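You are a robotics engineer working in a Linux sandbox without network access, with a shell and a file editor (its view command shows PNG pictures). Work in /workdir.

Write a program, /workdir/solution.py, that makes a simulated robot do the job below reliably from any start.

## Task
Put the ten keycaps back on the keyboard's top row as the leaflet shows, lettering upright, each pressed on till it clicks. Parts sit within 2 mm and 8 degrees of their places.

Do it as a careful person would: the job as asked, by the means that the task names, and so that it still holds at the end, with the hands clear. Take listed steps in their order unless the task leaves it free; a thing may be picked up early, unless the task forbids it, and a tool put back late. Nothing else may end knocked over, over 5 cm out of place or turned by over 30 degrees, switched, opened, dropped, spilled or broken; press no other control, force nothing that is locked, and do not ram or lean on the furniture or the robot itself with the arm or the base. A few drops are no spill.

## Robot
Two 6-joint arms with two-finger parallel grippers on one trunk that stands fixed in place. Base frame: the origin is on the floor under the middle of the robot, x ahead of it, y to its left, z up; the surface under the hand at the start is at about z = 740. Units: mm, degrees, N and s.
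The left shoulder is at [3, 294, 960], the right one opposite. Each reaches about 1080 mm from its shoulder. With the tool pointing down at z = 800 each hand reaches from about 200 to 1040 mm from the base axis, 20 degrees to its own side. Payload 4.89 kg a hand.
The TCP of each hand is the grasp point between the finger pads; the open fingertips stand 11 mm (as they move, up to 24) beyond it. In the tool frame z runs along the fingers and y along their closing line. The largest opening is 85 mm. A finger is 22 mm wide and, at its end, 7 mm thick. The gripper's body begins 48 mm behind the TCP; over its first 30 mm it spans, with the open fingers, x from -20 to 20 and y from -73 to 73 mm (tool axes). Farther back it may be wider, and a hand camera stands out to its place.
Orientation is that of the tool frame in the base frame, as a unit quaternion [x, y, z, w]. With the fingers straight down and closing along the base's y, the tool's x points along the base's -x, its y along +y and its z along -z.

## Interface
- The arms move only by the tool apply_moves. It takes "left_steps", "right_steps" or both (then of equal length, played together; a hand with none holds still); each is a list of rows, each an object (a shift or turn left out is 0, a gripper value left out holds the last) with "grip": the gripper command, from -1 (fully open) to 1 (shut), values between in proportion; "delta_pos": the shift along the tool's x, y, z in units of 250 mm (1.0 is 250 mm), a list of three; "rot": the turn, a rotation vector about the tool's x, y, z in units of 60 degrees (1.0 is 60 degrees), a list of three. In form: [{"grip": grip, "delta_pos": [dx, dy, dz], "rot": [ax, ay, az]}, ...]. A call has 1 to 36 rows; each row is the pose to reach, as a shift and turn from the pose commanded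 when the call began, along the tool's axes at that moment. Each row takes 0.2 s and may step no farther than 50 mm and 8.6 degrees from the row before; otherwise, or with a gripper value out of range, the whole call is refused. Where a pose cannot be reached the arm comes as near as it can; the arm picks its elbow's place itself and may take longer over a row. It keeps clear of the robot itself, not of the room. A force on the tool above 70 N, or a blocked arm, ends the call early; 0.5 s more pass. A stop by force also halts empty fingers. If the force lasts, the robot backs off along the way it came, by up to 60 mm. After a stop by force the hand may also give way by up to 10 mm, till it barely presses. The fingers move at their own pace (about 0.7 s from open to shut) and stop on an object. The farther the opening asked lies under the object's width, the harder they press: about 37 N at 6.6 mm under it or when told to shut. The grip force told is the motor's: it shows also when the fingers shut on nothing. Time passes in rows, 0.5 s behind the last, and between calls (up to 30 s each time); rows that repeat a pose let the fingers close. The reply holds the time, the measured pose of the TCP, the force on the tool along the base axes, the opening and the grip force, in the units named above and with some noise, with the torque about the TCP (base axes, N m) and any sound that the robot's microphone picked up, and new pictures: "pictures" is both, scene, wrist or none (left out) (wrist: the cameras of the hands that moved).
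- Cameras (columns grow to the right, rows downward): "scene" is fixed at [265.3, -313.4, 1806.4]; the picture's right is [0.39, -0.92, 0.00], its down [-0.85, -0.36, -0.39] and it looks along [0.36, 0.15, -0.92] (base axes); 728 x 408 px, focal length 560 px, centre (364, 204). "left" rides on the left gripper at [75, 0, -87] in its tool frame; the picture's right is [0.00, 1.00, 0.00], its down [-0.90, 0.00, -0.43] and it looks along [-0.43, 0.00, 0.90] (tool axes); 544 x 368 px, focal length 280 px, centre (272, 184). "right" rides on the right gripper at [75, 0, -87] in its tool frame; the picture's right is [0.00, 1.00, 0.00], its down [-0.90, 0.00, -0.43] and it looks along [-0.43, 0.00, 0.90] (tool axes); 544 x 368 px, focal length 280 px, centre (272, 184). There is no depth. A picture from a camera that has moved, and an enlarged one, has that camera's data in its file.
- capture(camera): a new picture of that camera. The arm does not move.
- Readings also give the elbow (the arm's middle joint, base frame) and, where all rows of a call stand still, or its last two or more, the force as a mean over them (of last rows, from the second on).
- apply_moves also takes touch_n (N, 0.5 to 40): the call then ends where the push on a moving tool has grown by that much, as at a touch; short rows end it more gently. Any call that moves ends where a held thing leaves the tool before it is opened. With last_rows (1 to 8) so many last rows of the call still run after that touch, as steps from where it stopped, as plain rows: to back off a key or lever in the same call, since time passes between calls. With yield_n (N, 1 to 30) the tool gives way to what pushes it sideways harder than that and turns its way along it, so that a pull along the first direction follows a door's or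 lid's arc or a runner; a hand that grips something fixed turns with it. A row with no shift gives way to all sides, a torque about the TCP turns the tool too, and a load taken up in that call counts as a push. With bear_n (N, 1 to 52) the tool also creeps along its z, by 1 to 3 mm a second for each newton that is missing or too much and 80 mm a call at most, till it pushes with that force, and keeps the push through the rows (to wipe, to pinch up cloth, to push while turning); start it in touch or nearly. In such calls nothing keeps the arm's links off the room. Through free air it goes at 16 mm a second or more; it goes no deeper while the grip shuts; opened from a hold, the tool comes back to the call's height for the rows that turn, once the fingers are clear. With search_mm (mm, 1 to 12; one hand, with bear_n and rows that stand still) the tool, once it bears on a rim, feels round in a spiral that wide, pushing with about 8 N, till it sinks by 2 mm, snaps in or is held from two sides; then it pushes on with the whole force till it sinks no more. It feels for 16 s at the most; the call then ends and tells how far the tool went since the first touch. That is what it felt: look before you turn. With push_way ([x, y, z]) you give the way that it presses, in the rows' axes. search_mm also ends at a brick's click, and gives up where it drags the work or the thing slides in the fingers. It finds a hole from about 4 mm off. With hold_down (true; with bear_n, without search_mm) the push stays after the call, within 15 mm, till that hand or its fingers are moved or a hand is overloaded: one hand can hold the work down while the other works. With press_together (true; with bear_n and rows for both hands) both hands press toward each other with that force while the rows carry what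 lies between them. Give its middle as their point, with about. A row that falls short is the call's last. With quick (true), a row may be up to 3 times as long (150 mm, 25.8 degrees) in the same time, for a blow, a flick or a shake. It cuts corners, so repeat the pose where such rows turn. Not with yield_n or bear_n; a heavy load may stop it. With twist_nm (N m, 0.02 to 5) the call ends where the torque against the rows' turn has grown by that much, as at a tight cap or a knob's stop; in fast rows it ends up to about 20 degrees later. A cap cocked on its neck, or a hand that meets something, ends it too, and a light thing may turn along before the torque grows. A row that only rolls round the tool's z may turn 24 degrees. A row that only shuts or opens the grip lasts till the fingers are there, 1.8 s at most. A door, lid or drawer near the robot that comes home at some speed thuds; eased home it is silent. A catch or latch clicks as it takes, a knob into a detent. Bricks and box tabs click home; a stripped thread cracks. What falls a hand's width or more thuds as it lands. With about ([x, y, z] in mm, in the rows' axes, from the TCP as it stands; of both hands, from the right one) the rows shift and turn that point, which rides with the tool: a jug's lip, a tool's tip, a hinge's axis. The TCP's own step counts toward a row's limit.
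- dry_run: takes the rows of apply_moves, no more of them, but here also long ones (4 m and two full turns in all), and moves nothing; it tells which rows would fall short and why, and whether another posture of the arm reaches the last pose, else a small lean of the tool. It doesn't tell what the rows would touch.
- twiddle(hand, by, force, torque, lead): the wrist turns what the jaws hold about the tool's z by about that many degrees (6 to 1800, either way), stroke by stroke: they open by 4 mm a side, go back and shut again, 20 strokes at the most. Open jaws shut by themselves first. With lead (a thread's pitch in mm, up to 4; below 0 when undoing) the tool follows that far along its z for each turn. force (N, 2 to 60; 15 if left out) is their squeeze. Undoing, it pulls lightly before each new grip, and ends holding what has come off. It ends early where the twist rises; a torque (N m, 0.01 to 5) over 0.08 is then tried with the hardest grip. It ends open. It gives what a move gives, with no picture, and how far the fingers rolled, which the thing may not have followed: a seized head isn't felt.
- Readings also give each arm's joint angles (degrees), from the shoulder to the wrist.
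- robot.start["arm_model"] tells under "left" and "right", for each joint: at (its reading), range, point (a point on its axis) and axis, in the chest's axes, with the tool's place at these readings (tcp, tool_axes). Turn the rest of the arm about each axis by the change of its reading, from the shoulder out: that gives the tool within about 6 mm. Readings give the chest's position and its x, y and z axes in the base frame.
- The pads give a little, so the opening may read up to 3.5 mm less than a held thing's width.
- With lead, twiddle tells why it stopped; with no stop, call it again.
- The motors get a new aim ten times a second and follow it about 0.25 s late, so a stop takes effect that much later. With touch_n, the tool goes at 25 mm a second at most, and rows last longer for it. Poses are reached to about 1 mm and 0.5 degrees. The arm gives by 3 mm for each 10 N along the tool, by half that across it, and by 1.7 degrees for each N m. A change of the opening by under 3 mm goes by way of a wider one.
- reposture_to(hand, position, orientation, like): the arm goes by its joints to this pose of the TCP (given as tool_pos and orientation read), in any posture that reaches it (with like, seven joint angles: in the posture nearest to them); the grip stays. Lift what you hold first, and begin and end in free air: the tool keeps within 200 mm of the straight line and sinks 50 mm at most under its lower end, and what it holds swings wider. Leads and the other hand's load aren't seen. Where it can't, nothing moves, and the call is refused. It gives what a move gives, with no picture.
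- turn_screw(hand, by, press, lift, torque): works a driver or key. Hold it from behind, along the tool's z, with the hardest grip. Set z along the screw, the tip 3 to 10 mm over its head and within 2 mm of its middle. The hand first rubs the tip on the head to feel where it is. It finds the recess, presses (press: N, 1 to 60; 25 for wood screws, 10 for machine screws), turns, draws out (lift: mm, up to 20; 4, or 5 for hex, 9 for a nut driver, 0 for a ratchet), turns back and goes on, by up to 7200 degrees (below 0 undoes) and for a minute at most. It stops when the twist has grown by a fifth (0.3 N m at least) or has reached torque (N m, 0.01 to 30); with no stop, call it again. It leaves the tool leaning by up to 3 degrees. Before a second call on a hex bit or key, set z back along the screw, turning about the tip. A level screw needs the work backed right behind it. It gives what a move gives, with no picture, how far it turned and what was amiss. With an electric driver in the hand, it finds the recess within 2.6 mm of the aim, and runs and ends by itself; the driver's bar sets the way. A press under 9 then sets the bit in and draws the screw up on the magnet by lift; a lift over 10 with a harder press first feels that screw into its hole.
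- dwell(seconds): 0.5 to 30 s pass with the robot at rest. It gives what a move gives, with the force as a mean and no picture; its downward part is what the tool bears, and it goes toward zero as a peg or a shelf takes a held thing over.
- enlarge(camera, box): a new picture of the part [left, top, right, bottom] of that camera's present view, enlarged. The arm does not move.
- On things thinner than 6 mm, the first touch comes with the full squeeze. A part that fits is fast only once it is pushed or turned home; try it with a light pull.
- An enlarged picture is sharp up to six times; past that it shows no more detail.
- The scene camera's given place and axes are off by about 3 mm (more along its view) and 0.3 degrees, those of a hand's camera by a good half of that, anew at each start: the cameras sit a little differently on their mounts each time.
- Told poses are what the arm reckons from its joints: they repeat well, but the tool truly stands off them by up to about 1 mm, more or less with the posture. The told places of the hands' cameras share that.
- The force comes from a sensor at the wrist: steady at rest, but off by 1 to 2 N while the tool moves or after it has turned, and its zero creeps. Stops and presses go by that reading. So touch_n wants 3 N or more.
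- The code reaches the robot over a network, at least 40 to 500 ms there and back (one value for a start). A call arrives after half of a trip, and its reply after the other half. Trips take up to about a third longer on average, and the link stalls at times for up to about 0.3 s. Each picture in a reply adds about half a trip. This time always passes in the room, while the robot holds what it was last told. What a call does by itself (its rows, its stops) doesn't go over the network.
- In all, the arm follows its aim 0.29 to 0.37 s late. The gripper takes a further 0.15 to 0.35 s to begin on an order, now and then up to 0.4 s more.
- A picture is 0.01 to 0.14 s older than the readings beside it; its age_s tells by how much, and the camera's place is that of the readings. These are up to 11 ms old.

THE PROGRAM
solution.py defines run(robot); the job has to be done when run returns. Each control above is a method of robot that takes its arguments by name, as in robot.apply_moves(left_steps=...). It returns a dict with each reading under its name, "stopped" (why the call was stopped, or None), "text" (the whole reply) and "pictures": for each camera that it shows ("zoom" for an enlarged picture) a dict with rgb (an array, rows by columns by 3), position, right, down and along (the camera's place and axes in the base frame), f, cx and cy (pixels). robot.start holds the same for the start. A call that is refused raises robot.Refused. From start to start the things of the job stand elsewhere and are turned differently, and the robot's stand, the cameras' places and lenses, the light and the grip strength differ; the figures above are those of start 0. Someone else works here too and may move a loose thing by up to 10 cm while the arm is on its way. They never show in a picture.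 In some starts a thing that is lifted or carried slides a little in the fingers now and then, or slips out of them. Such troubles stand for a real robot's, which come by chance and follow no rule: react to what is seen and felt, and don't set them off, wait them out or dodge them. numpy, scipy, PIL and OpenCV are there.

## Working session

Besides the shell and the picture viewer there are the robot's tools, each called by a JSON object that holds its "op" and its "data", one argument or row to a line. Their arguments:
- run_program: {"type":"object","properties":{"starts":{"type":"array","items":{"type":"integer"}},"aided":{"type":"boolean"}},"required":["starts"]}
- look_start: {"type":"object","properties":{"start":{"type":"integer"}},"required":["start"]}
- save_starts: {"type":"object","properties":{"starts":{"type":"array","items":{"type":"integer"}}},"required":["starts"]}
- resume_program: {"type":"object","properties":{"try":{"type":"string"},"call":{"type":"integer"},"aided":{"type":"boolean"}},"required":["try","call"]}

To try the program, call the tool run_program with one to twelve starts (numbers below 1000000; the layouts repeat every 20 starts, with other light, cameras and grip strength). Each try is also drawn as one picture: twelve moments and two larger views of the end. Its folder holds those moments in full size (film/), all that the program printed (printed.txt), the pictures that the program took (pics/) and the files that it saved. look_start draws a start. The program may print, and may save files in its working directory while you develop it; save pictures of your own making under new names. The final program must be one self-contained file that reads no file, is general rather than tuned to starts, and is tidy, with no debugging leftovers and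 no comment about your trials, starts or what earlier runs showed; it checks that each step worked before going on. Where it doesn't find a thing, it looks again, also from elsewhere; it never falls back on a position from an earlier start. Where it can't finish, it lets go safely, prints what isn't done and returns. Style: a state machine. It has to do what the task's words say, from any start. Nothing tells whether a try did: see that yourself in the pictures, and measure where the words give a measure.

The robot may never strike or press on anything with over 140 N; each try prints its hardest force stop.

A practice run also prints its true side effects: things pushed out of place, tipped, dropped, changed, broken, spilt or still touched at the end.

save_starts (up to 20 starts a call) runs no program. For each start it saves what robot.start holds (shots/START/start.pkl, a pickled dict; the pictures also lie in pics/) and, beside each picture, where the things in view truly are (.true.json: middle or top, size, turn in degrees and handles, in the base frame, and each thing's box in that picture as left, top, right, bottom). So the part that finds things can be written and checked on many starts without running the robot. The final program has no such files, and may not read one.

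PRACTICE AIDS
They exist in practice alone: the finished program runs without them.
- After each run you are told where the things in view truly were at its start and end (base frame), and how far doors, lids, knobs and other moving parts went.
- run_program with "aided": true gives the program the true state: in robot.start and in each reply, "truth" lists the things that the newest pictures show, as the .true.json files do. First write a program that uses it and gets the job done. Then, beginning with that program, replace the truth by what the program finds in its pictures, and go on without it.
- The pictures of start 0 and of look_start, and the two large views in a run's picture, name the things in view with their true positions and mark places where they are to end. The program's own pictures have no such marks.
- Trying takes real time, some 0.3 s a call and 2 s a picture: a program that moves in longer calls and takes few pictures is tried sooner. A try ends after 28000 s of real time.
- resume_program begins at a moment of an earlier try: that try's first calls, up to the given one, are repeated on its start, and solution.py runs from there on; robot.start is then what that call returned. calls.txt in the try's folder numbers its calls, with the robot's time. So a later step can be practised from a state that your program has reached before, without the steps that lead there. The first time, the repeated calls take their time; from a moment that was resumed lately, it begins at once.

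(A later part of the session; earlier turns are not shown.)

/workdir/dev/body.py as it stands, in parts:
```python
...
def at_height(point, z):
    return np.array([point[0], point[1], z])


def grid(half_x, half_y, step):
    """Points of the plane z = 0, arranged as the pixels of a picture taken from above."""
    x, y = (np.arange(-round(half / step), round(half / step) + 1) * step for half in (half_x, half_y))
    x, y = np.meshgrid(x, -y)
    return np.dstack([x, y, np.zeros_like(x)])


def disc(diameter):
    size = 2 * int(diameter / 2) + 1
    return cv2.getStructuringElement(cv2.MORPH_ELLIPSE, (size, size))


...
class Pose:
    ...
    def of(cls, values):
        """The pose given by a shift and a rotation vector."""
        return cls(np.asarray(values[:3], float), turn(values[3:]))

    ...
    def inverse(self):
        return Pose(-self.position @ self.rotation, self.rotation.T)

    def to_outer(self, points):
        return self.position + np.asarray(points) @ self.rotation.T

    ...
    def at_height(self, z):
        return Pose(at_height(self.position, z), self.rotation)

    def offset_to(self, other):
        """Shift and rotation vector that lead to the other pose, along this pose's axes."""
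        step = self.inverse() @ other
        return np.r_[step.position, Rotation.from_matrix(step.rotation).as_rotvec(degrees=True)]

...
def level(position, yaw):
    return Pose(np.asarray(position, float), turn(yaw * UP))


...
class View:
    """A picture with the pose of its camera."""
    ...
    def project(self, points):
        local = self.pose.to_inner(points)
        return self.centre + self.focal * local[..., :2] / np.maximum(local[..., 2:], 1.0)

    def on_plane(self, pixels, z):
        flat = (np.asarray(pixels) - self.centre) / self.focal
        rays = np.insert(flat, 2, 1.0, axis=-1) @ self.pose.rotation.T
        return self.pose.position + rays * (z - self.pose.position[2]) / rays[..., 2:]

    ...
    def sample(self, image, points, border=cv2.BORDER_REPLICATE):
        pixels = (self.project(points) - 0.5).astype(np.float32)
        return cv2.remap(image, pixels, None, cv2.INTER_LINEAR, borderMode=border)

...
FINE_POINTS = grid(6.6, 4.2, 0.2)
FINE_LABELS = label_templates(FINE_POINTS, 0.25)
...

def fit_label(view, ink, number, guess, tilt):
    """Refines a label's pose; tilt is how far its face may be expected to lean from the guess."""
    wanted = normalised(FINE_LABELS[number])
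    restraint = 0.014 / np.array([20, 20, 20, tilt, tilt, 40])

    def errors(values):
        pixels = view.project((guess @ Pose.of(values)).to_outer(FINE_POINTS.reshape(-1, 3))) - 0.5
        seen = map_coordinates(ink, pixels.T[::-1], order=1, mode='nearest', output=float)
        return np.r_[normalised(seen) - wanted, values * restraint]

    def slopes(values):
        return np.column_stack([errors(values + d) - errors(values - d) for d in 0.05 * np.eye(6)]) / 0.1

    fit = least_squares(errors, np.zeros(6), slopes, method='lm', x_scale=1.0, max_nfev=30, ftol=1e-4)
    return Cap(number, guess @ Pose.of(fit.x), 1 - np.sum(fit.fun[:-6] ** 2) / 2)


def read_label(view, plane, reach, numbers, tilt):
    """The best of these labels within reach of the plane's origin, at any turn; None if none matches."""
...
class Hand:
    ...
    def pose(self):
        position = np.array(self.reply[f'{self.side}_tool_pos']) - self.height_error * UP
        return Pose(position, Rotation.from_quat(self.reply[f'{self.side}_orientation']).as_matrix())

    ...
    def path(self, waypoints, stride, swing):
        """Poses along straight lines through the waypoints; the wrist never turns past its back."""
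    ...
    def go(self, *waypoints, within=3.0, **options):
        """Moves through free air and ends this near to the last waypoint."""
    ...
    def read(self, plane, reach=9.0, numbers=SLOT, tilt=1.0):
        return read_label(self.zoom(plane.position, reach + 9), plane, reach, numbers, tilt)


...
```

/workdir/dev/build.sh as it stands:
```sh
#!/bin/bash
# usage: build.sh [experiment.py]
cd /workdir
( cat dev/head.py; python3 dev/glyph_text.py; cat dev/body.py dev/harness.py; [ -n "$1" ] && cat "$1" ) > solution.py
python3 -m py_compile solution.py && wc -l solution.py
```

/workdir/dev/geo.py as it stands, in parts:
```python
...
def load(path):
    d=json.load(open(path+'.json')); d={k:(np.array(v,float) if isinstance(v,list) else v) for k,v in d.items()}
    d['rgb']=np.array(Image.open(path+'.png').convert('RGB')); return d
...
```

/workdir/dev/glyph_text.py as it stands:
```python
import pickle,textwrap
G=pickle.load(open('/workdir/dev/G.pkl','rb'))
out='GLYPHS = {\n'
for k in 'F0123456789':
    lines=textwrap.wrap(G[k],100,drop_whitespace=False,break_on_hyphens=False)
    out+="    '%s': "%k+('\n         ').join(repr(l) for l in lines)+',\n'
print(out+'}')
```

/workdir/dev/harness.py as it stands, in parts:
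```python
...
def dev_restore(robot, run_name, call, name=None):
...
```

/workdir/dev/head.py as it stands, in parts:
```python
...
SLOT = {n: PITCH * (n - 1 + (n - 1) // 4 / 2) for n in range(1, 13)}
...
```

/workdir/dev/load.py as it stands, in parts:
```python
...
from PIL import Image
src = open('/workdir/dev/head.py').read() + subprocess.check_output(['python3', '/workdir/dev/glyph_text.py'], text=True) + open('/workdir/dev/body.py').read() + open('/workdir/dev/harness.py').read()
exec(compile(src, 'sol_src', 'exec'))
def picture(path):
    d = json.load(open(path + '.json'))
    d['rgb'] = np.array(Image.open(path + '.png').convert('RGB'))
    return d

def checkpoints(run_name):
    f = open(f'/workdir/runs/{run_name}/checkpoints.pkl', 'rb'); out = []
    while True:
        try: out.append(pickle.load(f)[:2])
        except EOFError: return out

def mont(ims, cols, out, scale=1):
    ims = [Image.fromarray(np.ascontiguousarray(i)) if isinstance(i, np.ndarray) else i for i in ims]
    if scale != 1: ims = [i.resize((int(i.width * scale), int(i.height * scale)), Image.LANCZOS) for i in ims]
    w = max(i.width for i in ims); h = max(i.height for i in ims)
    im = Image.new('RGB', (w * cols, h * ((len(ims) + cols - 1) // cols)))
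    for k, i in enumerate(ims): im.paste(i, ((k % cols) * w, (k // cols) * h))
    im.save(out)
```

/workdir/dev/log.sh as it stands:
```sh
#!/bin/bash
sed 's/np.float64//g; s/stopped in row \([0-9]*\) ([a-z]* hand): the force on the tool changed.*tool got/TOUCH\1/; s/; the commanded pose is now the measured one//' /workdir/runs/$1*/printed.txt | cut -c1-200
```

View /workdir/v/a.png

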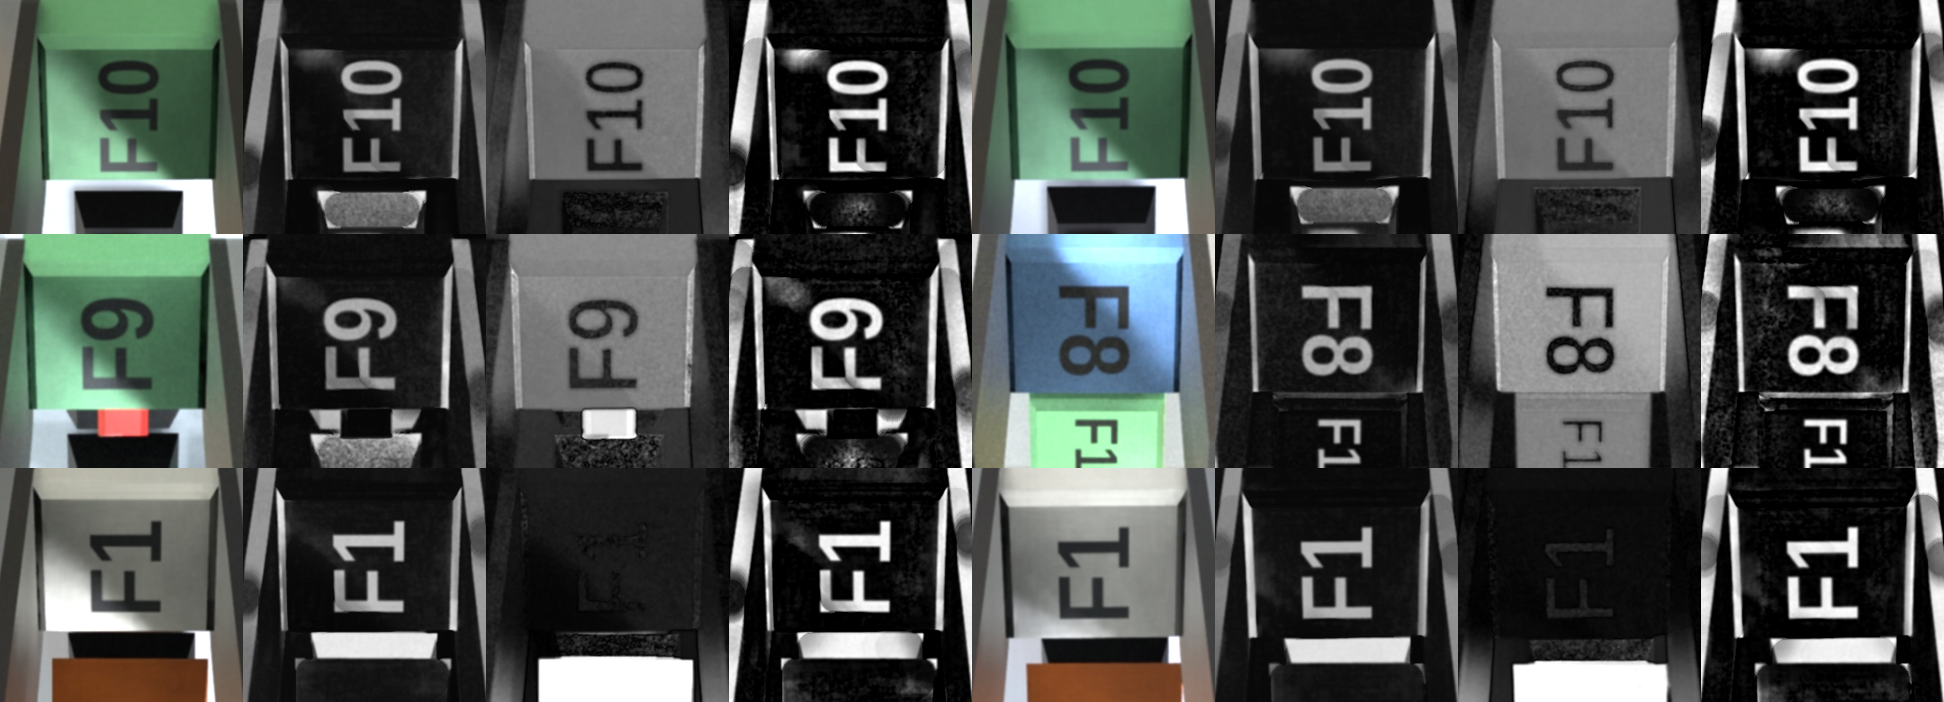

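```bash
cd /workdir && cat > dev/mkheld.py <<'EOF'
# collects the in-hand zooms of runs, with the guess that the program had
from load import *
import sys
data=[]
for r in ('011_start0','011_start1','011_start2','011_start3'):
    cps=checkpoints(r)
    calls=[l.split() for l in open(f'/workdir/runs/{r}/calls.txt')]
    enl=[int(c[0]) for c in calls if c[-1]=='enlarge']
    fs=sorted(glob.glob(f'/workdir/runs/{r}/pics/*_zoom.json'), key=lambda f:int(os.path.basename(f).split('_')[0]))
    assert len(enl)==len(fs),(len(enl),len(fs))
    for (c,n),(c2,_) in zip(cps,cps[1:]):
        if n not in('CARRY','SEAT'): continue
        zs=[f for e,f in zip(enl,fs) if c<e<=c2]
        if len(zs)!=(2 if n=='CARRY' else 1): continue
        job,_=dev_restore(None,r,c,n)
        v=View(picture(zs[-1][:-5]),job.hand.correction)
        tool=v.told@job.hand.mount.inverse()
        data.append((r,c,n,job.number,v,tool,job.held))
pickle.dump(data,open('/workdir/dev/held.pkl','wb')); print(len(data))
EOF
cat > dev/t7.py <<'EOF'
import load
from load import *
data=pickle.load(open('held.pkl','rb'))
load.GOOD_MATCH=0.5
for r,c,n,num,v,tool,held in data[::3]:
    if n!='CARRY': continue
    cap=read_label(v,tool@held,6.0,[num],6.0)
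    print(r,c,num,held.position.round(1),cap and ((tool@held).offset_to(cap.pose).round(1),round(cap.match,3)))
EOF
cd dev && python3 mkheld.py && python3 t7.py
```

```text
151
011_start0 146 10 [ 2.  -0.  16.4] (array([-0.4, -0.9,  0.3, -0. , -0.4,  0.2]), 0.955)
011_start0 200 10 [ 1.8  0.1 16. ] (array([-0.6, -0.8,  0.4,  0.3, -0.5, -0.8]), 0.955)
011_start0 254 10 [ 2.1  0.1 16.4] (array([-0.6, -0.8,  0.2, -0.3, -0.3,  0.1]), 0.954)
011_start0 305 9 [ 0.4  0.4 16.6] (array([-0.1,  0.5, -0.2, -0.2, -0.2,  0.5]), 0.987)
011_start0 406 6 [-2.5  0.  15.3] (array([ 0.6,  0.8,  0.4,  0.5,  0.9, -0.3]), 0.995)
011_start0 484 3 [ 2.6 -0.3 16.2] (array([-0.9, -1.2,  0.6, -0.4, -0.8,  0.7]), 0.98)
011_start1 117 10 [-1.8  0.2 16.8] (array([ 0.4, -0.2,  0.3,  0. ,  0.4, -0.1]), 0.989)
011_start1 181 7 [-1.5  0.4 16.5] (array([-0.6, -0.5,  1. ,  0. ,  1. ,  0.5]), 0.992)
011_start2 199 7 [-1.7 -0.3 16.2] (array([0.2, 0.9, 1.2, 0.4, 0.6, 0.2]), 0.992)
011_start2 277 4 [ 1.6 -0.3 16.5] (array([ 0.6, -0.5,  1.7, -0.7, -1.6,  1.3]), 0.978)
011_start2 346 2 [-1.  -0.9 15.8] (array([-0.2,  1.4,  0.1,  0.1, -0.2, -0.1]), 0.991)
011_start2 390 2 [-2.  -0.8 16.1] (array([ 0.1,  1.2,  0.3, -0.1,  0. , -0.1]), 0.993)
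011_start2 432 1 [ 0.5 -0.1 16. ] (array([ 1.2, -0.6,  1.2, -0.2, -0.2,  0.1]), 0.996)
011_start2 475 1 [ 1.2  0.7 15.4] (array([ 1.2,  0.4,  0.1, -0.3,  0.2, -0.1]), 0.983)
011_start2 519 1 [ 1.7  0.7 14.9] (array([ 1.3,  0.3, -0. , -0.3,  0. , -0.1]), 0.985)
011_start2 563 1 [ 1.1  0.5 15.3] (array([ 1.8,  0.2,  1.1, -0.5, -0.6,  0.3]), 0.982)
011_start2 605 1 [ 1.8  0.5 15. ] (array([ 0.9,  0.3, -1.6, -0.2, -0.8, -0. ]), 0.984)
011_start2 649 1 [ 0.7  0.4 15.3] (array([ 1.7,  0.1,  0.3, -0.1, -0.1,  0.1]), 0.982)
011_start2 692 1 [ 0.9  0.3 14.1] (array([ 1.4,  0. ,  0. , -0. ,  0.2,  0. ]), 0.982)
011_start2 733 1 [ 1.9  0.4 15.1] (array([ 1.1,  0.1,  0.2, -0.6, -0.1,  0.1]), 0.984)
011_start2 777 1 [ 1.1  0.4 15.2] (array([ 0.5,  0.1, -0.2,  0.3,  0.3, -0.1]), 0.981)
011_start2 821 1 [ 1.3  0.4 15.4] (array([ 1.3,  0.2,  0.2, -0.2, -0. ,  0. ]), 0.981)
011_start3 137 10 [ 2.4 -0.1 16.2] (array([-0. ,  0.2,  0.4, -0.4, -0.3,  0.2]), 0.945)
011_start3 202 9 [ 0.5  0.  15.8] (array([-0.6,  0.3, -0.2,  0.1, -0.3, -0.9]), 0.936)
011_start3 249 9 [-0.6 -0.5 16.3] (array([-0.2, -0.2,  0.2,  0. , -0.2,  0.1]), 0.944)
011_start3 297 9 [-0.2  0.8 15.9] (array([-1.2,  1. , -1. ,  0.7,  0.6, -1.4]), 0.936)
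011_start3 348 9 [ 0.8 -0.4 15.6] (array([-1.6, -0.2, -1.1,  1.2,  0.5, -0.7]), 0.915)
011_start3 389 8 [ 0.4 -0.  16.8] (array([ 0.6, -1. ,  0.2,  0.4, -0.5, -0.8]), 0.971)
011_start3 471 5 [-1.8 -0.  16.3] (array([ 0.2, -0.1,  0.6,  0.2,  0.6,  0.1]), 0.992)
011_start3 537 2 [-2.5  0.6 16.4] (array([-1.2,  0.3,  1.5,  0.4,  0.9,  0.1]), 0.997)
```

```bash
cd /workdir && dev/log.sh 011_start1 | grep -v blob | sed -n '50,135p'
```

```text
DEV   cap [ 601.5 -208.4  753. ] -114.9 0.9 0.999 [ 0.4 -1.2  0.  -0.1  0.3 -0. ]
DEV GRASP 8 right t None call 156
DEV   depth 8.5 [0.0, 0.0, 0.4]
DEV   gap 17.3 20.7 [0.0, 0.1, 0.1]
DEV CARRY 8 right t 202.0 call 162
DEV   held [ 2.67 -0.65 15.13] [-0.012 -0.024 -1.   ] 179.7 0.979
DEV   neighbour [-0.29 -0.04  0.53  0.03  0.5  -0.28]
DEV SEAT 8 right t None call 165
DEV   held [ 2.24 -0.92 15.17] [-0.006 -0.021 -1.   ] 179.6 0.979
DEV    right 214.3 [632.4 -10.1 785.3] [0.1, 0.3, 0.6] 17.7 TOUCH20 snap
DEV   pushed [ 0.08  0.25 -0.39  0.16  0.22 -0.1 ] True
DEV VERIFY 8 right t 217.4 call 171
DEV   verify [-0.43  0.06 -0.36 -0.47  0.72 -0.57]
F8 is seated.
DEV CHOOSE 8 right t None call 172
DEV   grasps [(7, False, 9.2), (-83, True, 1.5), (97, True, 1.5)]
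DEV APPROACH 7 left t None call 175
DEV   cap [477.8 156.7 749.4] 7.2 0.9 0.999 [ 0.4  0.4 -0.9 -0.3 -0.9  0.1]
DEV GRASP 7 left t None call 177
DEV   depth 7.7 [0.0, -0.1, -0.4]
DEV   gap 17.3 20.7 [0.3, -0.1, 0.2]
DEV CARRY 7 left t 235.6 call 181
DEV   held [-0.44  0.47 15.43] [-0.001 -0.005 -1.   ] -0.2 0.992
DEV   neighbour [ 0.46  0.11  0.85 -0.   -0.06 -0.32]
DEV SEAT 7 left t None call 184
DEV   held [-0.3   0.83 15.33] [-0.004 -0.006 -1.   ] -0.3 0.993
DEV    left 250.1 [633.    5.8 789.4] [0.2, -0.4, 0.1] 17.3 TOUCH16 None
DEV   pushed [0.73 0.26 3.23 0.32 0.07 0.21] False
DEV    left 251.8 [632.9   5.6 819.7] [-0.4, 0.2, -0.2] 17.3 None pop
DEV CARRY 7 left t 251.8 call 191
DEV SET_DOWN 7 left t None call 193
DEV    left 261.9 [459.1  66.6 769. ] [-0.6, 0.0, 0.1] 17.3 TOUCH6 None
DEV CHOOSE 7 left t 265.4 call 198
DEV   grasps [(1, False, 23.8), (-89, True, 6.3), (91, True, 6.3)]
DEV APPROACH 7 left t None call 199
DEV   cap [460.7  67.2 749.7] 0.7 0.6 0.999 [ 1.2 -0.3 -4.  -0.1 -0.7  0.1]
DEV GRASP 7 left t None call 201
DEV   depth 8.5 [-0.8, -0.1, 0.0]
DEV   gap 17.3 20.8 [-0.7, -0.3, 0.4]
DEV CARRY 7 left t 277.1 call 205
DEV SET_DOWN 7 left t None call 207
DEV    left 290.0 [458.5  67.  765.6] [0.1, -0.1, 0.4] 17.3 TOUCH10 None
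DEV CHOOSE 7 left t 293.1 call 212
DEV   grasps [(0, False, 22.4), (90, True, 5.2), (-90, True, 5.2)]
DEV APPROACH 7 left t None call 213
DEV   cap [460.6  67.2 749.6] 0.4 0.7 0.999 [-0.1  0.4 -0.3  0.4 -0.1  0.6]
DEV GRASP 7 left t None call 215
DEV   depth 8.4 [-0.2, 0.4, -0.3]
DEV   gap 17.3 20.5 [0.0, 0.5, -0.2]
DEV CARRY 7 left t 305.6 call 220
DEV SET_DOWN 7 left t None call 222
DEV    left 318.7 [459.4  66.3 765.5] [0.5, -0.2, 0.3] 17.3 TOUCH11 None
DEV CHOOSE 7 left t 322.1 call 227
DEV   grasps [(0, False, 22.2), (-90, True, 4.7), (90, True, 4.7)]
DEV APPROACH 7 left t None call 228
DEV   cap [461.2  66.6 749.3] 0.3 1.0 0.999 [-0.   0.7 -0.4  0.2 -0.4  0.1]
DEV GRASP 7 left t None call 230
DEV   depth 8.3 [0.7, -0.3, 0.1]
DEV   gap 17.3 21.6 [0.3, -0.3, 0.1]
DEV CARRY 7 left t 335.9 call 236
DEV SET_DOWN 7 left t None call 238
DEV    left 348.8 [458.5  66.5 765.5] [0.3, 0.3, 0.4] 17.3 TOUCH10 None
DEV CHOOSE 7 left t 352.0 call 243
DEV   grasps [(0, False, 22.2), (-90, True, 5.9), (90, True, 5.9)]
DEV APPROACH 7 left t None call 244
DEV   cap [459.5  66.8 749.5] 0.3 0.8 0.999 [-0.5  0.1 -0.1  0.3  0.5  0.1]
DEV GRASP 7 left t None call 246
DEV   depth 7.9 [-0.1, -0.2, -0.2]
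DEV   gap 17.3 21.1 [-0.2, -0.1, -0.3]
DEV CARRY 7 left t 363.8 call 250
DEV SET_DOWN 7 left t None call 252
DEV    left 377.2 [458.7  67.2 766. ] [-0.3, 0.2, -0.1] 17.3 TOUCH11 None
DEV CHOOSE 7 left t 380.6 call 257
DEV   grasps [(0, False, 22.2), (90, True, 5.0), (-90, True, 5.0)]
DEV APPROACH 7 left t None call 258
DEV   cap [460.7  67.5 749.2] 0.3 1.1 0.999 [-0.2  0.6 -0.4  0.4  0.2  0.3]
DEV GRASP 7 left t None call 260
DEV   depth 7.4 [-0.1, 0.4, 0.4]
DEV   gap 17.3 21.2 [0.2, 0.3, 0.1]
DEV CARRY 7 left t 394.8 call 266
DEV SET_DOWN 7 left t None call 268
DEV    left 408.0 [458.8  66.8 766. ] [-0.5, 0.1, 0.3] 17.3 TOUCH10 None
DEV CHOOSE 7 left t 411.5 call 273
DEV   grasps [(0, False, 21.7), (90, True, 4.0), (-90, True, 4.0)]
DEV APPROACH 7 left t None call 274
DEV   cap [461.8  67.1 749.3] 0.0 1.0 0.999 [-0.2  0.5  0.1  0.3  0.2  0.1]
```

View /workdir/runs/011_start1/film.png

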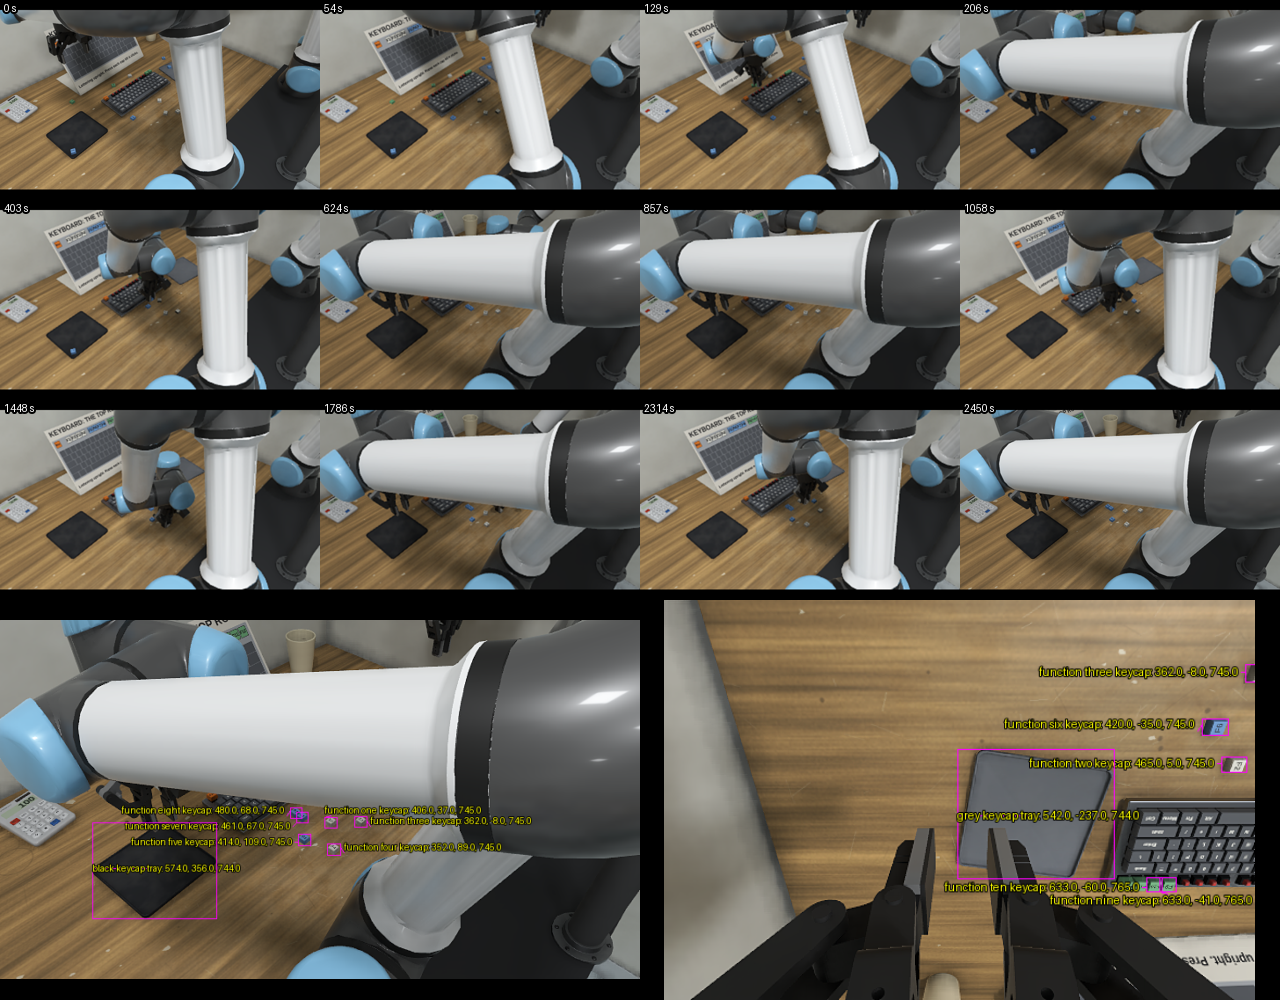

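```bash
cd /workdir && cat > dev/t8.py <<'EOF'
import load
from load import *
data=pickle.load(open('held.pkl','rb'))
load.GOOD_MATCH=0.5
res=[]
for r,c,n,num,v,tool,held in data[::2]:
    cap=read_label(v,tool@held,6.0,[num],6.0)
    res.append((cap.match,r,c,num,v,cap))
res.sort(key=lambda t:t[0]); seen=set(); ims=[]
for m,r,c,num,v,cap in res:
    if (r,num) in seen: continue
    seen.add((r,num))
    if len(seen)>8: break
    scale=v.scale(cap.pose.position)
    grey = cv2.GaussianBlur(v.rgb.max(2).astype(np.float32), (0, 0), max(0.5, 0.1 * scale))
    ink = 1 - grey / (cv2.morphologyEx(grey, cv2.MORPH_CLOSE, disc(3 * scale)) + 4)
    P=cap.pose.to_outer(grid(9,6,0.05))
    a=np.uint8(np.clip(v.sample(v.rgb,P)*2.0,0,255)); b=np.dstack([np.uint8(np.clip(v.sample(ink,P)*300,0,255))]*3)
    cv2.rectangle(b,(180-132,120-84),(180+132,120+84),(255,0,0),1); cv2.putText(b,f'{r[4:]} {m:.3f}',(5,20),0,0.6,(255,255,0),2)
    ims+=[a,b]
mont(ims,4,'/workdir/v/a.png',1)
EOF
cd dev && python3 t8.py
```

```text
(no output)
```

View /workdir/v/a.png

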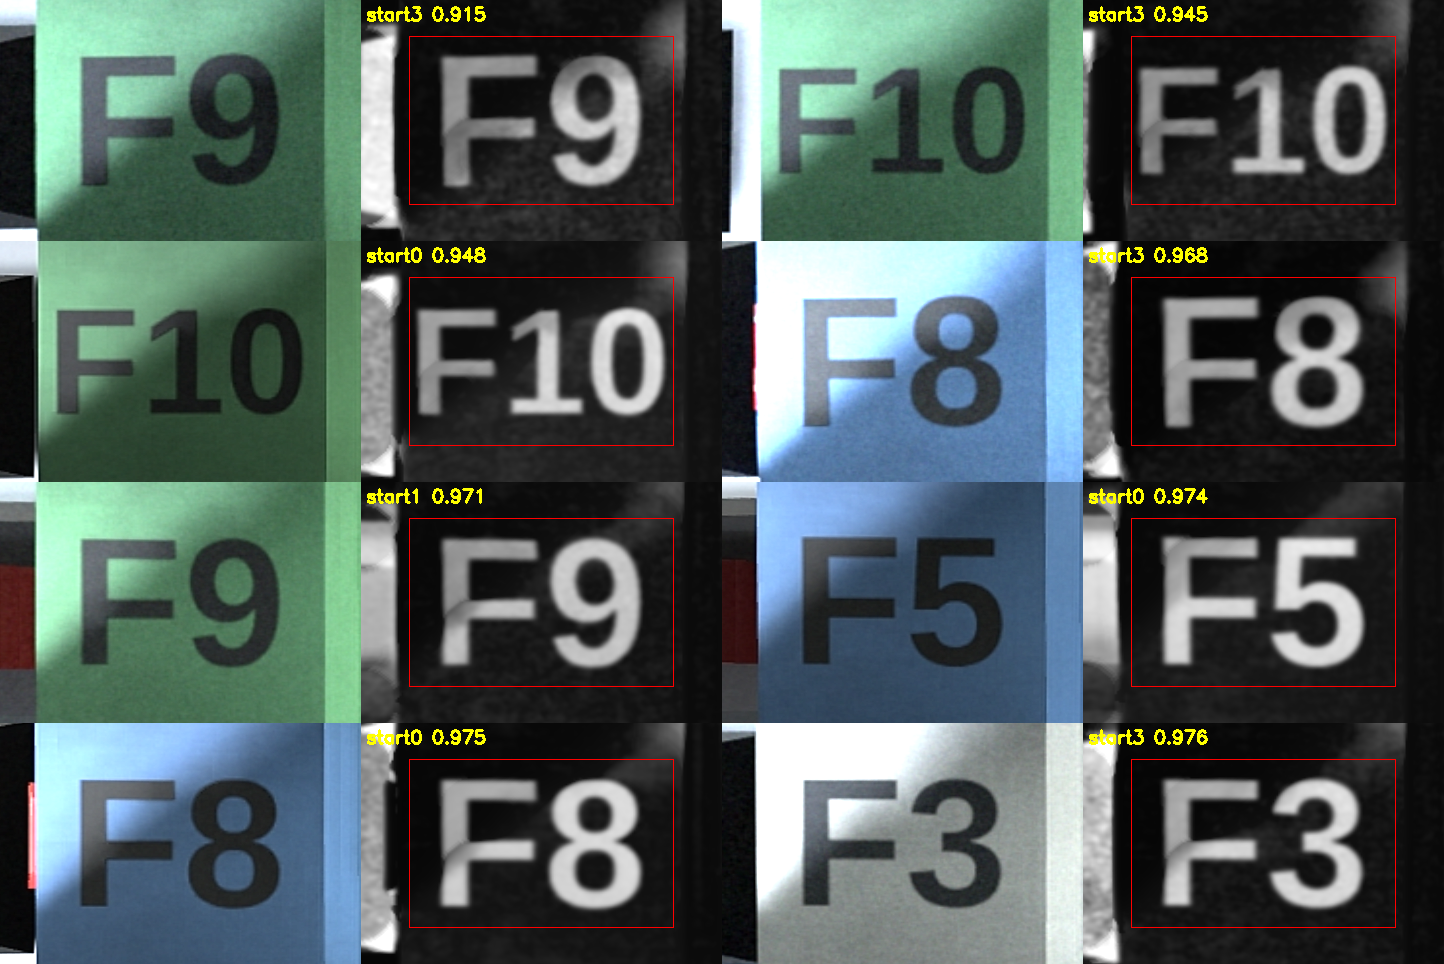

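```bash
cd /workdir && cat > dev/t9.py <<'EOF'
import load, sys, time
from load import *
data=pickle.load(open('held.pkl','rb'))
load.GOOD_MATCH=0.5
def make(sig,eps):
    def normalised(values):
        values=values.reshape(FINE_POINTS.shape[:2]).astype(np.float64)
        if sig:
            values = values - cv2.GaussianBlur(values,(0,0),sig)
            power=cv2.GaussianBlur(values**2,(0,0),sig)
            values = values/np.sqrt(power+eps*power.mean())
        values = values.ravel() - values.mean()
        return values / (np.linalg.norm(values) + 1e-9)
    return normalised
# a few per (run, number)
seen=Counter(); D=[]
for d in data:
    seen[d[0],d[3]]+=1
    if seen[d[0],d[3]]<=2: D.append(d)
for sig,eps in [(0,0),(4,0.3),(6,0.3),(3,0.3),(4,0.1),(4,1)]:
    load.normalised=make(sig,eps); out=[]
    for r,c,n,num,v,tool,held in D:
        cap=read_label(v,tool@held,6.0,[num],6.0)
        h=tool.inverse()@cap.pose
        out.append([cap.match,*(h.position-held.position)])
    out=np.array(out)
    car=np.array([d[2]=='CARRY' for d in D])
    print(sig,eps,'match min/p10/med',np.percentile(out[:,0],[0,10,50]).round(3),'carry dev mean',out[car,1:].mean(0).round(2),'sd',out[car,1:].std(0).round(2))
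    if (sig,eps) in [(0,0),(4,0.3)]:
        print(np.c_[out[car,3]].T.round(1))
EOF
cd dev && time python3 t9.py; sed -n 1,60p t4.py
```

```text
0 0 match min/p10/med [0.928 0.964 0.989] carry dev mean [ 0.14  0.49 -0.48] sd [0.73 0.53 0.78]
[[-0.3 -0.9  0.2 -0.6 -0.  -0.4 -0.2 -0.1 -0.6 -0.5 -0.3 -0.3 -1.2 -0.8
  -1.  -0.1  1.8 -1.2 -2.   0.9 -1.7 -1.3 -1.3 -0.7  0.3 -0.4  0.2  1.
   0.7 -0.8 -0.6 -0.6 -0.8 -1.2 -1.5 -1.2]]
4 0.3 match min/p10/med [0.979 0.99  0.994] carry dev mean [ 0.02  0.49 -0.32] sd [0.68 0.53 0.68]
[[ 0.2  0.3  0.3 -0.3 -0.3 -0.1  0.1  0.3 -0.5 -0.5 -0.5 -0.3 -0.3 -0.6
  -1.  -0.3  2.1 -1.2 -1.3  0.7 -1.  -0.9 -1.  -0.4 -0.1 -0.1  0.4  0.5
   0.6 -0.7 -0.7 -0.7 -1.2 -0.9 -1.2 -0.8]]
6 0.3 match min/p10/med [0.977 0.99  0.995] carry dev mean [ 0.04  0.49 -0.35] sd [0.69 0.53 0.71]
3 0.3 match min/p10/med [0.979 0.988 0.993] carry dev mean [ 0.01  0.49 -0.31] sd [0.66 0.53 0.69]
4 0.1 match min/p10/med [0.976 0.988 0.993] carry dev mean [-0.02  0.49 -0.25] sd [0.67 0.53 0.73]
4 1 match min/p10/med [0.981 0.99  0.995] carry dev mean [ 0.07  0.49 -0.39] sd [0.67 0.53 0.66]
import sys,pickle,cv2,numpy as np; sys.path.insert(0,'dev')
from geo import *; from data import mont
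L=pickle.load(open('runs/008_start5/log.pkl','rb')); ims=[]
for k,(p,M,gap,c) in enumerate(L[:2]):
    c={a:(np.array(b) if a!='rgb' else b) for a,b in c.items()}
    ax=1 if k==0 else 0
    a,z=np.meshgrid(np.arange(-120,120,.3),np.arange(-190,40,.3))
    T=np.zeros(a.shape+(3,)); T[...,ax]=a; T[...,2]=z
    uv=(proj(c,p+T@M.T)-.5).astype(np.float32)
    im=cv2.remap(c['rgb'],uv[...,0],uv[...,1],cv2.INTER_CUBIC)
    im=np.uint8(255*(im/255.)**.55)
    for v in range(-120,120,20):
        x=int((v+120)/.3); cv2.line(im,(x,0),(x,im.shape[0]),(255,255,0),1); cv2.putText(im,str(v),(x+2,12),0,.4,(255,0,0))
    for v in range(-180,40,20):
        y=int((v+190)/.3); cv2.line(im,(0,y),(im.shape[1],y),(255,255,0),1); cv2.putText(im,str(v),(2,y-2),0,.4,(255,0,0))
    ims.append(im); print(gap,(M.T@c['along']).round(2))
mont(ims,2,'v/a.png')
import glob,json
from PIL import Image
fs=sorted(glob.glob('runs/009_start2/pics/*_zoom.json')); out=[]
for f in fs:
    c=load(f[:-5])
    if 860<c['position'][2]<912 : out.append((f,c))
print(len(out))
mont([c['rgb'] for f,c in out[:24]],6,'v/b.png',.5)
real	0m30.287s
user	0m30.139s
sys	0m0.133s
```

```bash
cd /workdir && python3 - <<'EOF'
s=open('dev/body.py').read()
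old=s[s.index("def normalised(values):"):s.index("def fit_label(")]
new='''def evened(patch):
    """A patch with its contrast evened out across shadows, as a unit vector."""
    patch = patch - cv2.GaussianBlur(patch, (0, 0), 4)
    power = cv2.GaussianBlur(patch ** 2, (0, 0), 4)
    values = (patch / np.sqrt(power + power.mean() + 1e-9)).ravel()
    return (values - values.mean()) / (values.std() * np.sqrt(values.size) + 1e-9)


'''
s=s.replace(old,new)
s=s.replace("wanted = normalised(FINE_LABELS[number])","wanted = evened(FINE_LABELS[number])")
s=s.replace('''        pixels = view.project((guess @ Pose.of(values)).to_outer(FINE_POINTS.reshape(-1, 3))) - 0.5
        seen = map_coordinates(ink, pixels.T[::-1], order=1, mode='nearest', output=float)
        return np.r_[normalised(seen) - wanted, values * restraint]''','''        pixels = view.project((guess @ Pose.of(values)).to_outer(FINE_POINTS)) - 0.5
        seen = map_coordinates(ink, [pixels[..., 1], pixels[..., 0]], order=1, mode='nearest', output=float)
        return np.r_[evened(seen) - wanted, values * restraint]''')
open('dev/body.py','w').write(s)
EOF
cat > dev/t10.py <<'EOF'
import load
from load import *
orig=load.fit_label; got=[]
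def spy(*a):
    c=orig(*a); got.append(c); return c
load.fit_label=spy
for r in ('011_start0','011_start1','011_start2','011_start3'):
    cps=checkpoints(r)
    calls=[l.split() for l in open(f'/workdir/runs/{r}/calls.txt')]
    enl=[int(c[0]) for c in calls if c[-1]=='enlarge']
    fs=sorted(glob.glob(f'/workdir/runs/{r}/pics/*_zoom.json'), key=lambda f:int(os.path.basename(f).split('_')[0]))
    end=[c for c,n in cps if n=='FEEL_TABLE'][0]; out=[]
    for e,f in zip(enl,fs):
        if e>end: break
        v=View(picture(f[:-5]),np.zeros(6)); got.clear()
        read_label(v,level(v.on_plane([272,184],750),0),9,SLOT,1.0)
        got.sort(key=lambda c:-c.match)
        out.append(' '.join(f'{c.number}:{c.match:.3f}' for c in got[:2]))
    print(r,' | '.join(out))
EOF
cd dev && time python3 t10.py
```

```text
011_start0 7:0.997 2:0.778 |  |  | 3:0.995 8:0.931 |  |  |  |  |  |  | 4:0.445 |  | 4:0.996 8:0.663 | 5:0.998 6:0.928 | 6:0.998 5:0.930 | 10:0.997 12:0.819 | 10:0.241 | 1:0.564 7:0.462 |  | 12:0.371 11:0.367 |  |  | 2:0.997 3:0.865 | 8:0.999 6:0.915 |  |  |  |  |  |  |  | 9:0.999 8:0.874
011_start1 7:0.547 | 4:0.995 8:0.666 | 9:0.997 8:0.871 |  |  | 10:0.995 12:0.812 |  |  |  |  |  | 4:0.520 |  |  |  |  |  | 6:0.998 5:0.929 |  | 7:0.997 2:0.780 |  | 7:0.643 |  | 1:0.994 3:0.773 | 8:0.996 6:0.915
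011_start2  | 5:0.994 6:0.928 | 7:0.997 2:0.781 | 8:0.996 3:0.937 | 4:0.994 8:0.662 |  | 10:0.994 12:0.811 | 9:0.997 8:0.872 |  |  |  |  |  |  |  |  |  |  | 1:0.566 7:0.452 | 6:0.479 9:0.466 |  | 7:0.640 |  |  | 6:0.997 5:0.927 | 3:0.995 8:0.934
011_start3 5:0.996 6:0.925 | 3:0.994 8:0.930 | 6:0.998 5:0.927 |  |  |  | 1:0.345 |  | 1:0.355 |  |  |  |  |  |  | 1:0.569 7:0.462 | 1:0.996 3:0.771 | 10:0.995 12:0.822 | 2:0.995 3:0.861 |  | 7:0.646 | 7:0.998 2:0.783 | 7:0.422 2:0.373 |  |  | 4:0.994 9:0.674
real	0m25.044s
user	0m24.785s
sys	0m0.166s
```

```bash
cd /workdir && dev/log.sh 011_start2 | grep -v blob | sed -n '8,32p'; cat > dev/x2.py <<'EOF'


HOLD = 15.5
def run(robot):
    job, state = dev_restore(robot, '011_start2', CALL, 'GRASP')
    def stop(*a): raise KeyboardInterrupt
    job.lose_cap = stop; job.verify = stop
    try: job.run(state)
    except KeyboardInterrupt: pass
    job.hand.go(job.hand.pose.at_height(1050))
    for kw in ({'camera': job.hand.side}, {'camera': 'scene'}):
        r = robot.capture(**kw)
        print([t for t in r.get('truth', []) if 'ten' in str(t)])
EOF
C=$(dev/log.sh 011_start2 | grep -m1 "DEV GRASP" | awk '{print $NF}'); echo $C; sed -i "s/CALL/$C/" dev/x2.py; dev/build.sh dev/x2.py
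```

```text
DEV FEEL_TABLE None right t None call 103
DEV    right 150.8 [ 480.1 -115.1  763.8] [0.0, 0.5, 1.2] 22.8 TOUCH18 None
DEV table -0.40000000000009095 [0.0, 0.5, 1.2]
DEV    left 168.5 [ 480.3 -115.3  763.4] [-0.2, -0.1, 0.9] 23.3 TOUCH18 None
DEV table -0.8000000000000682 [-0.2, -0.1, 0.9]
DEV CHOOSE None left t 170.4 call 112
DEV   grasps [(-23, False, 1.7), (67, True, -2.4), (-113, True, -5.4)]
DEV APPROACH 10 left t None call 113
DEV   cap [848.6 191.4 750.7] 157.3 0.7 0.999 [-1.6  1.5  1.2  0.6 -0.4 -0.1]
DEV GRASP 10 left t None call 116
DEV   depth 7.8 [0.3, -0.3, -0.1]
DEV   gap 17.3 31.4 [0.3, 0.0, 0.1]
DEV CARRY 10 left t 192.3 call 122
DEV    left 200.8 [682.5 -36.8 820.1] [0.5, 1.7, -0.3] 3.1 stopped in row 11 (left hand): the held thing left the tool None
CARRY was interrupted: stopped in row 11 (left hand): the held thing left the tool
DEV RECOVER 10 left t 200.8 call 124
F10 has slipped out of the fingers.
DEV CHOOSE 10 left t None call 127
DEV SEARCH 10 left t None call 127
DEV CHOOSE 10 left t None call 149
DEV   grasps [(34, False, 2.6), (124, True, 0.7), (-56, True, 0.7)]
DEV APPROACH 9 right t None call 151
DEV   cap [ 745.3 -102.5  749.2] 33.9 0.6 0.999 [ 0.3 -0.5 -0.2 -0.3 -0.2 -0. ]
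DEV GRASP 9 right t None call 153
DEV   depth 8.1 [-0.6, -0.2, 0.0]
116
963 solution.py
```

{"op": "resume_program", "data": {
  "try": "011_start2",
  "call": 116,
  "aided": true
}}

```text
start 2: the program crashed; ended at 178 s after 0 calls; force stops 0; side effects: none; picture: runs/012_start2/film.png
truly, at the start (base frame, mm): function one keycap middle [482.0, -35.0, 745.0], turned 171.0 degrees; function two keycap middle [778.0, -436.0, 745.0], turned 84.0 degrees; function three keycap middle [538.0, -379.0, 749.0], turned 55.0 degrees; function four keycap middle [738.0, -203.0, 745.0], turned 99.0 degrees; function five keycap middle [835.0, -356.0, 745.0], turned 67.0 degrees; function six keycap middle [409.0, -40.0, 745.0], turned -177.0 degrees; function seven keycap middle [737.0, -40.0, 745.0], turned -62.0 degrees; function eight keycap middle [730.0, -328.0, 745.0], turned -53.0 degrees; function nine keycap middle [745.0, -103.0, 745.0], turned 34.0 degrees; function ten keycap middle [849.0, 192.0, 745.0], turned 157.0 degrees; black keycap tray middle [615.0, 157.0, 744.0], turned -90.0 degrees; grey keycap tray middle [584.0, -393.0, 744.0], turned -99.0 degrees; metal keyboard middle [630.0, -115.0, 755.0], turned -90.0 degrees; leaflet middle [886.0, -95.0, 873.0], turned -91.0 degrees
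truly, at the end (base frame, mm): function one keycap middle [482.0, -35.0, 745.0], turned 171.0 degrees; function two keycap middle [778.0, -436.0, 745.0], turned 84.0 degrees; function three keycap middle [538.0, -379.0, 749.0], turned 55.0 degrees; function four keycap middle [738.0, -203.0, 745.0], turned 99.0 degrees; function five keycap middle [835.0, -356.0, 745.0], turned 67.0 degrees; function six keycap middle [409.0, -40.0, 745.0], turned -177.0 degrees; function seven keycap middle [737.0, -40.0, 745.0], turned -62.0 degrees; function eight keycap middle [730.0, -328.0, 745.0], turned -53.0 degrees; function nine keycap middle [745.0, -103.0, 745.0], turned 34.0 degrees; function ten keycap middle [849.0, 192.0, 745.0], turned 157.0 degrees; calculator middle [920.0, 305.0, 750.0], turned -78.0 degrees; black keycap tray middle [615.0, 157.0, 744.0], turned -90.0 degrees; leaflet middle [886.0, -95.0, 873.0], turned -91.0 degrees; grey keycap tray middle [584.0, -393.0, 744.0], turned -99.0 degrees; metal keyboard middle [630.0, -115.0, 755.0], turned -90.0 degrees
DEV GRASP 10 left t 177.6 call 116
Traceback (most recent call last):
  File "solution.py", line 958, in run
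    try: job.run(state)
         ~~~~~~~^^^^^^^
  File "solution.py", line 553, in run
    dev_checkpoint(self, state)  # DEV
    ~~~~~~~~~~~~~~^^^^^^^^^^^^^
  File "solution.py", line 932, in dev_checkpoint
    b = io.BytesIO(); P(b).dump((job, state)); pickle.dump((job.robot.calls, state.name, b.getvalue()), f)
                      ~~~~~~~~~^^^^^^^^^^^^^^
AttributeError: Can't get local object 'run.<locals>.stop'
```

```bash
cd /workdir && sed -i 's/job.lose_cap = stop; job.verify = stop/Job.lose_cap = stop; Job.verify = stop/' dev/x2.py && dev/build.sh dev/x2.py
```

```text
963 solution.py
```

{"op": "resume_program", "data": {
  "try": "011_start2",
  "call": 116,
  "aided": true
}}

```text
start 2: the program crashed; ended at 327 s after 67 calls; force stops 0; side effects: none; picture: runs/013_start2/film.png
truly, at the start (base frame, mm): function one keycap middle [482.0, -35.0, 745.0], turned 171.0 degrees; function two keycap middle [778.0, -436.0, 745.0], turned 84.0 degrees; function three keycap middle [538.0, -379.0, 749.0], turned 55.0 degrees; function four keycap middle [738.0, -203.0, 745.0], turned 99.0 degrees; function five keycap middle [835.0, -356.0, 745.0], turned 67.0 degrees; function six keycap middle [409.0, -40.0, 745.0], turned -177.0 degrees; function seven keycap middle [737.0, -40.0, 745.0], turned -62.0 degrees; function eight keycap middle [730.0, -328.0, 745.0], turned -53.0 degrees; function nine keycap middle [745.0, -103.0, 745.0], turned 34.0 degrees; function ten keycap middle [849.0, 192.0, 745.0], turned 157.0 degrees; black keycap tray middle [615.0, 157.0, 744.0], turned -90.0 degrees; grey keycap tray middle [584.0, -393.0, 744.0], turned -99.0 degrees; metal keyboard middle [630.0, -115.0, 755.0], turned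 -90.0 degrees; leaflet middle [886.0, -95.0, 873.0], turned -91.0 degrees
truly, at the end (base frame, mm): function one keycap middle [482.0, -35.0, 745.0], turned 171.0 degrees; function two keycap middle [778.0, -436.0, 745.0], turned 84.0 degrees; function three keycap middle [538.0, -379.0, 749.0], turned 55.0 degrees; function four keycap middle [738.0, -203.0, 745.0], turned 99.0 degrees; function five keycap middle [835.0, -356.0, 745.0], turned 67.0 degrees; function six keycap middle [409.0, -40.0, 745.0], turned -177.0 degrees; function seven keycap middle [737.0, -40.0, 745.0], turned -62.0 degrees; function eight keycap middle [730.0, -328.0, 745.0], turned -53.0 degrees; function nine keycap middle [745.0, -103.0, 745.0], turned 34.0 degrees; function ten keycap middle [683.0, -210.0, 765.0], turned -90.0 degrees; metal keyboard middle [630.0, -115.0, 755.0], turned -90.0 degrees; leaflet middle [886.0, -95.0, 873.0], turned -91.0 degrees; grey keycap tray middle [584.0, -393.0, 744.0], turned -99.0 degrees; latte mug middle [940.0, -525.0, 807.0], turned -60.0 degrees; black keycap tray middle [615.0, 157.0, 744.0], turned -90.0 degrees
-0.6 -0.  -0.2]
DEV GRASP 10 left t None call 127
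DEV   depth 7.4 [0.5, 0.0, 0.1]
DEV   gap 16.8 6.1 [0.4, 0.3, 0.1]
DEV CHOOSE 10 left t 216.1 call 132
DEV   grasps [(-23, False, 2.8), (67, True, -3.4), (-113, True, -6.1)]
DEV APPROACH 10 left t None call 133
DEV   cap [848.2 191.6 750.3] 157.0 0.5 0.998 [ 0.5 -0.1 -0.2  0.5  0.2 -0.2]
DEV GRASP 10 left t None call 136
DEV   depth 7.7 [0.2, -0.2, -0.1]
DEV   gap 17.3 6.6 [-0.4, 0.1, -0.3]
DEV CHOOSE 10 left t 238.3 call 141
DEV   grasps [(-23, False, 2.7), (67, True, -2.9), (-113, True, -5.9)]
DEV APPROACH 10 left t None call 142
DEV   cap [848.3 192.  750.2] 156.6 0.4 0.998 [ 0.1 -0.4 -0.   0.   0.1 -0.4]
DEV GRASP 10 left t None call 144
DEV   depth 7.3 [0.3, 0.0, -0.1]
DEV   gap 17.3 6.2 [0.4, 0.1, -0.1]
DEV CHOOSE 10 left t 255.0 call 149
DEV   grasps [(-23, False, 2.6), (67, True, -2.4), (-113, True, -6.4)]
DEV APPROACH 10 left t None call 150
DEV   cap [848.7 192.7 750.3] 156.8 0.4 0.998 [-0.2 -0.8  0.1 -0.   0.   0.2]
DEV GRASP 10 left t None call 152
DEV   depth 8.1 [-0.3, -0.1, 0.0]
DEV   gap 17.3 6.4 [0.3, -0.4, -0.3]
DEV CHOOSE 10 left t 273.3 call 158
DEV   grasps [(-23, False, 2.2), (67, True, -2.8), (-113, True, -6.5)]
DEV APPROACH 10 left t None call 159
DEV   cap [849.  193.1 750.2] 156.7 0.6 0.998 [-0.1 -0.6 -0.1  0.2 -0.  -0.1]
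DEV GRASP 10 left t None call 161
DEV   depth 8.5 [0.3, -0.1, -0.2]
DEV   gap 17.3 8.5 [0.6, 0.0, -0.4]
DEV CARRY 10 left t 291.3 call 167
DEV   held [ 0.94 -0.01 16.28] [-0.002  0.002 -1.   ] 179.9 0.993
DEV   neighbour [-0.11 -0.21  0.67 -0.13  0.44  0.08]
DEV SEAT 10 left t None call 172
DEV   held [ 1.17  0.18 15.83] [-0.005  0.002 -1.   ] 179.9 0.993
DEV    left 318.3 [ 682.5 -209.2  786.4] [0.3, 0.3, 0.7] 17.3 stopped in row 21 (left hand): the force on the tool changed by as much as was asked; the commanded pose now lies on the row's line, as far along as the tool got snap
DEV   pushed [-0.18  0.23 -0.11 -0.19  0.18 -0.  ] True
DEV VERIFY 10 left t 322.2 call 180
Traceback (most recent call last):
  File "solution.py", line 960, in run
    job.hand.go(job.hand.pose.at_height(1050))
    ~~~~~~~~~~~^^^^^^^^^^^^^^^^^^^^^^^^^^^^^^^
  File "solution.py", line 472, in go
    raise Interrupted('the arm fell short')
sol.Interrupted: the arm fell short
```

```bash
cd /workdir && sed -i 's/^HOLD = 15.5/HOLD = 14.0/; s/job.hand.go(job.hand.pose.at_height(1050))/job.hand.follow([job.hand.pose.at_height(1000)])/' dev/x2.py && dev/build.sh dev/x2.py
```

```text
963 solution.py
```

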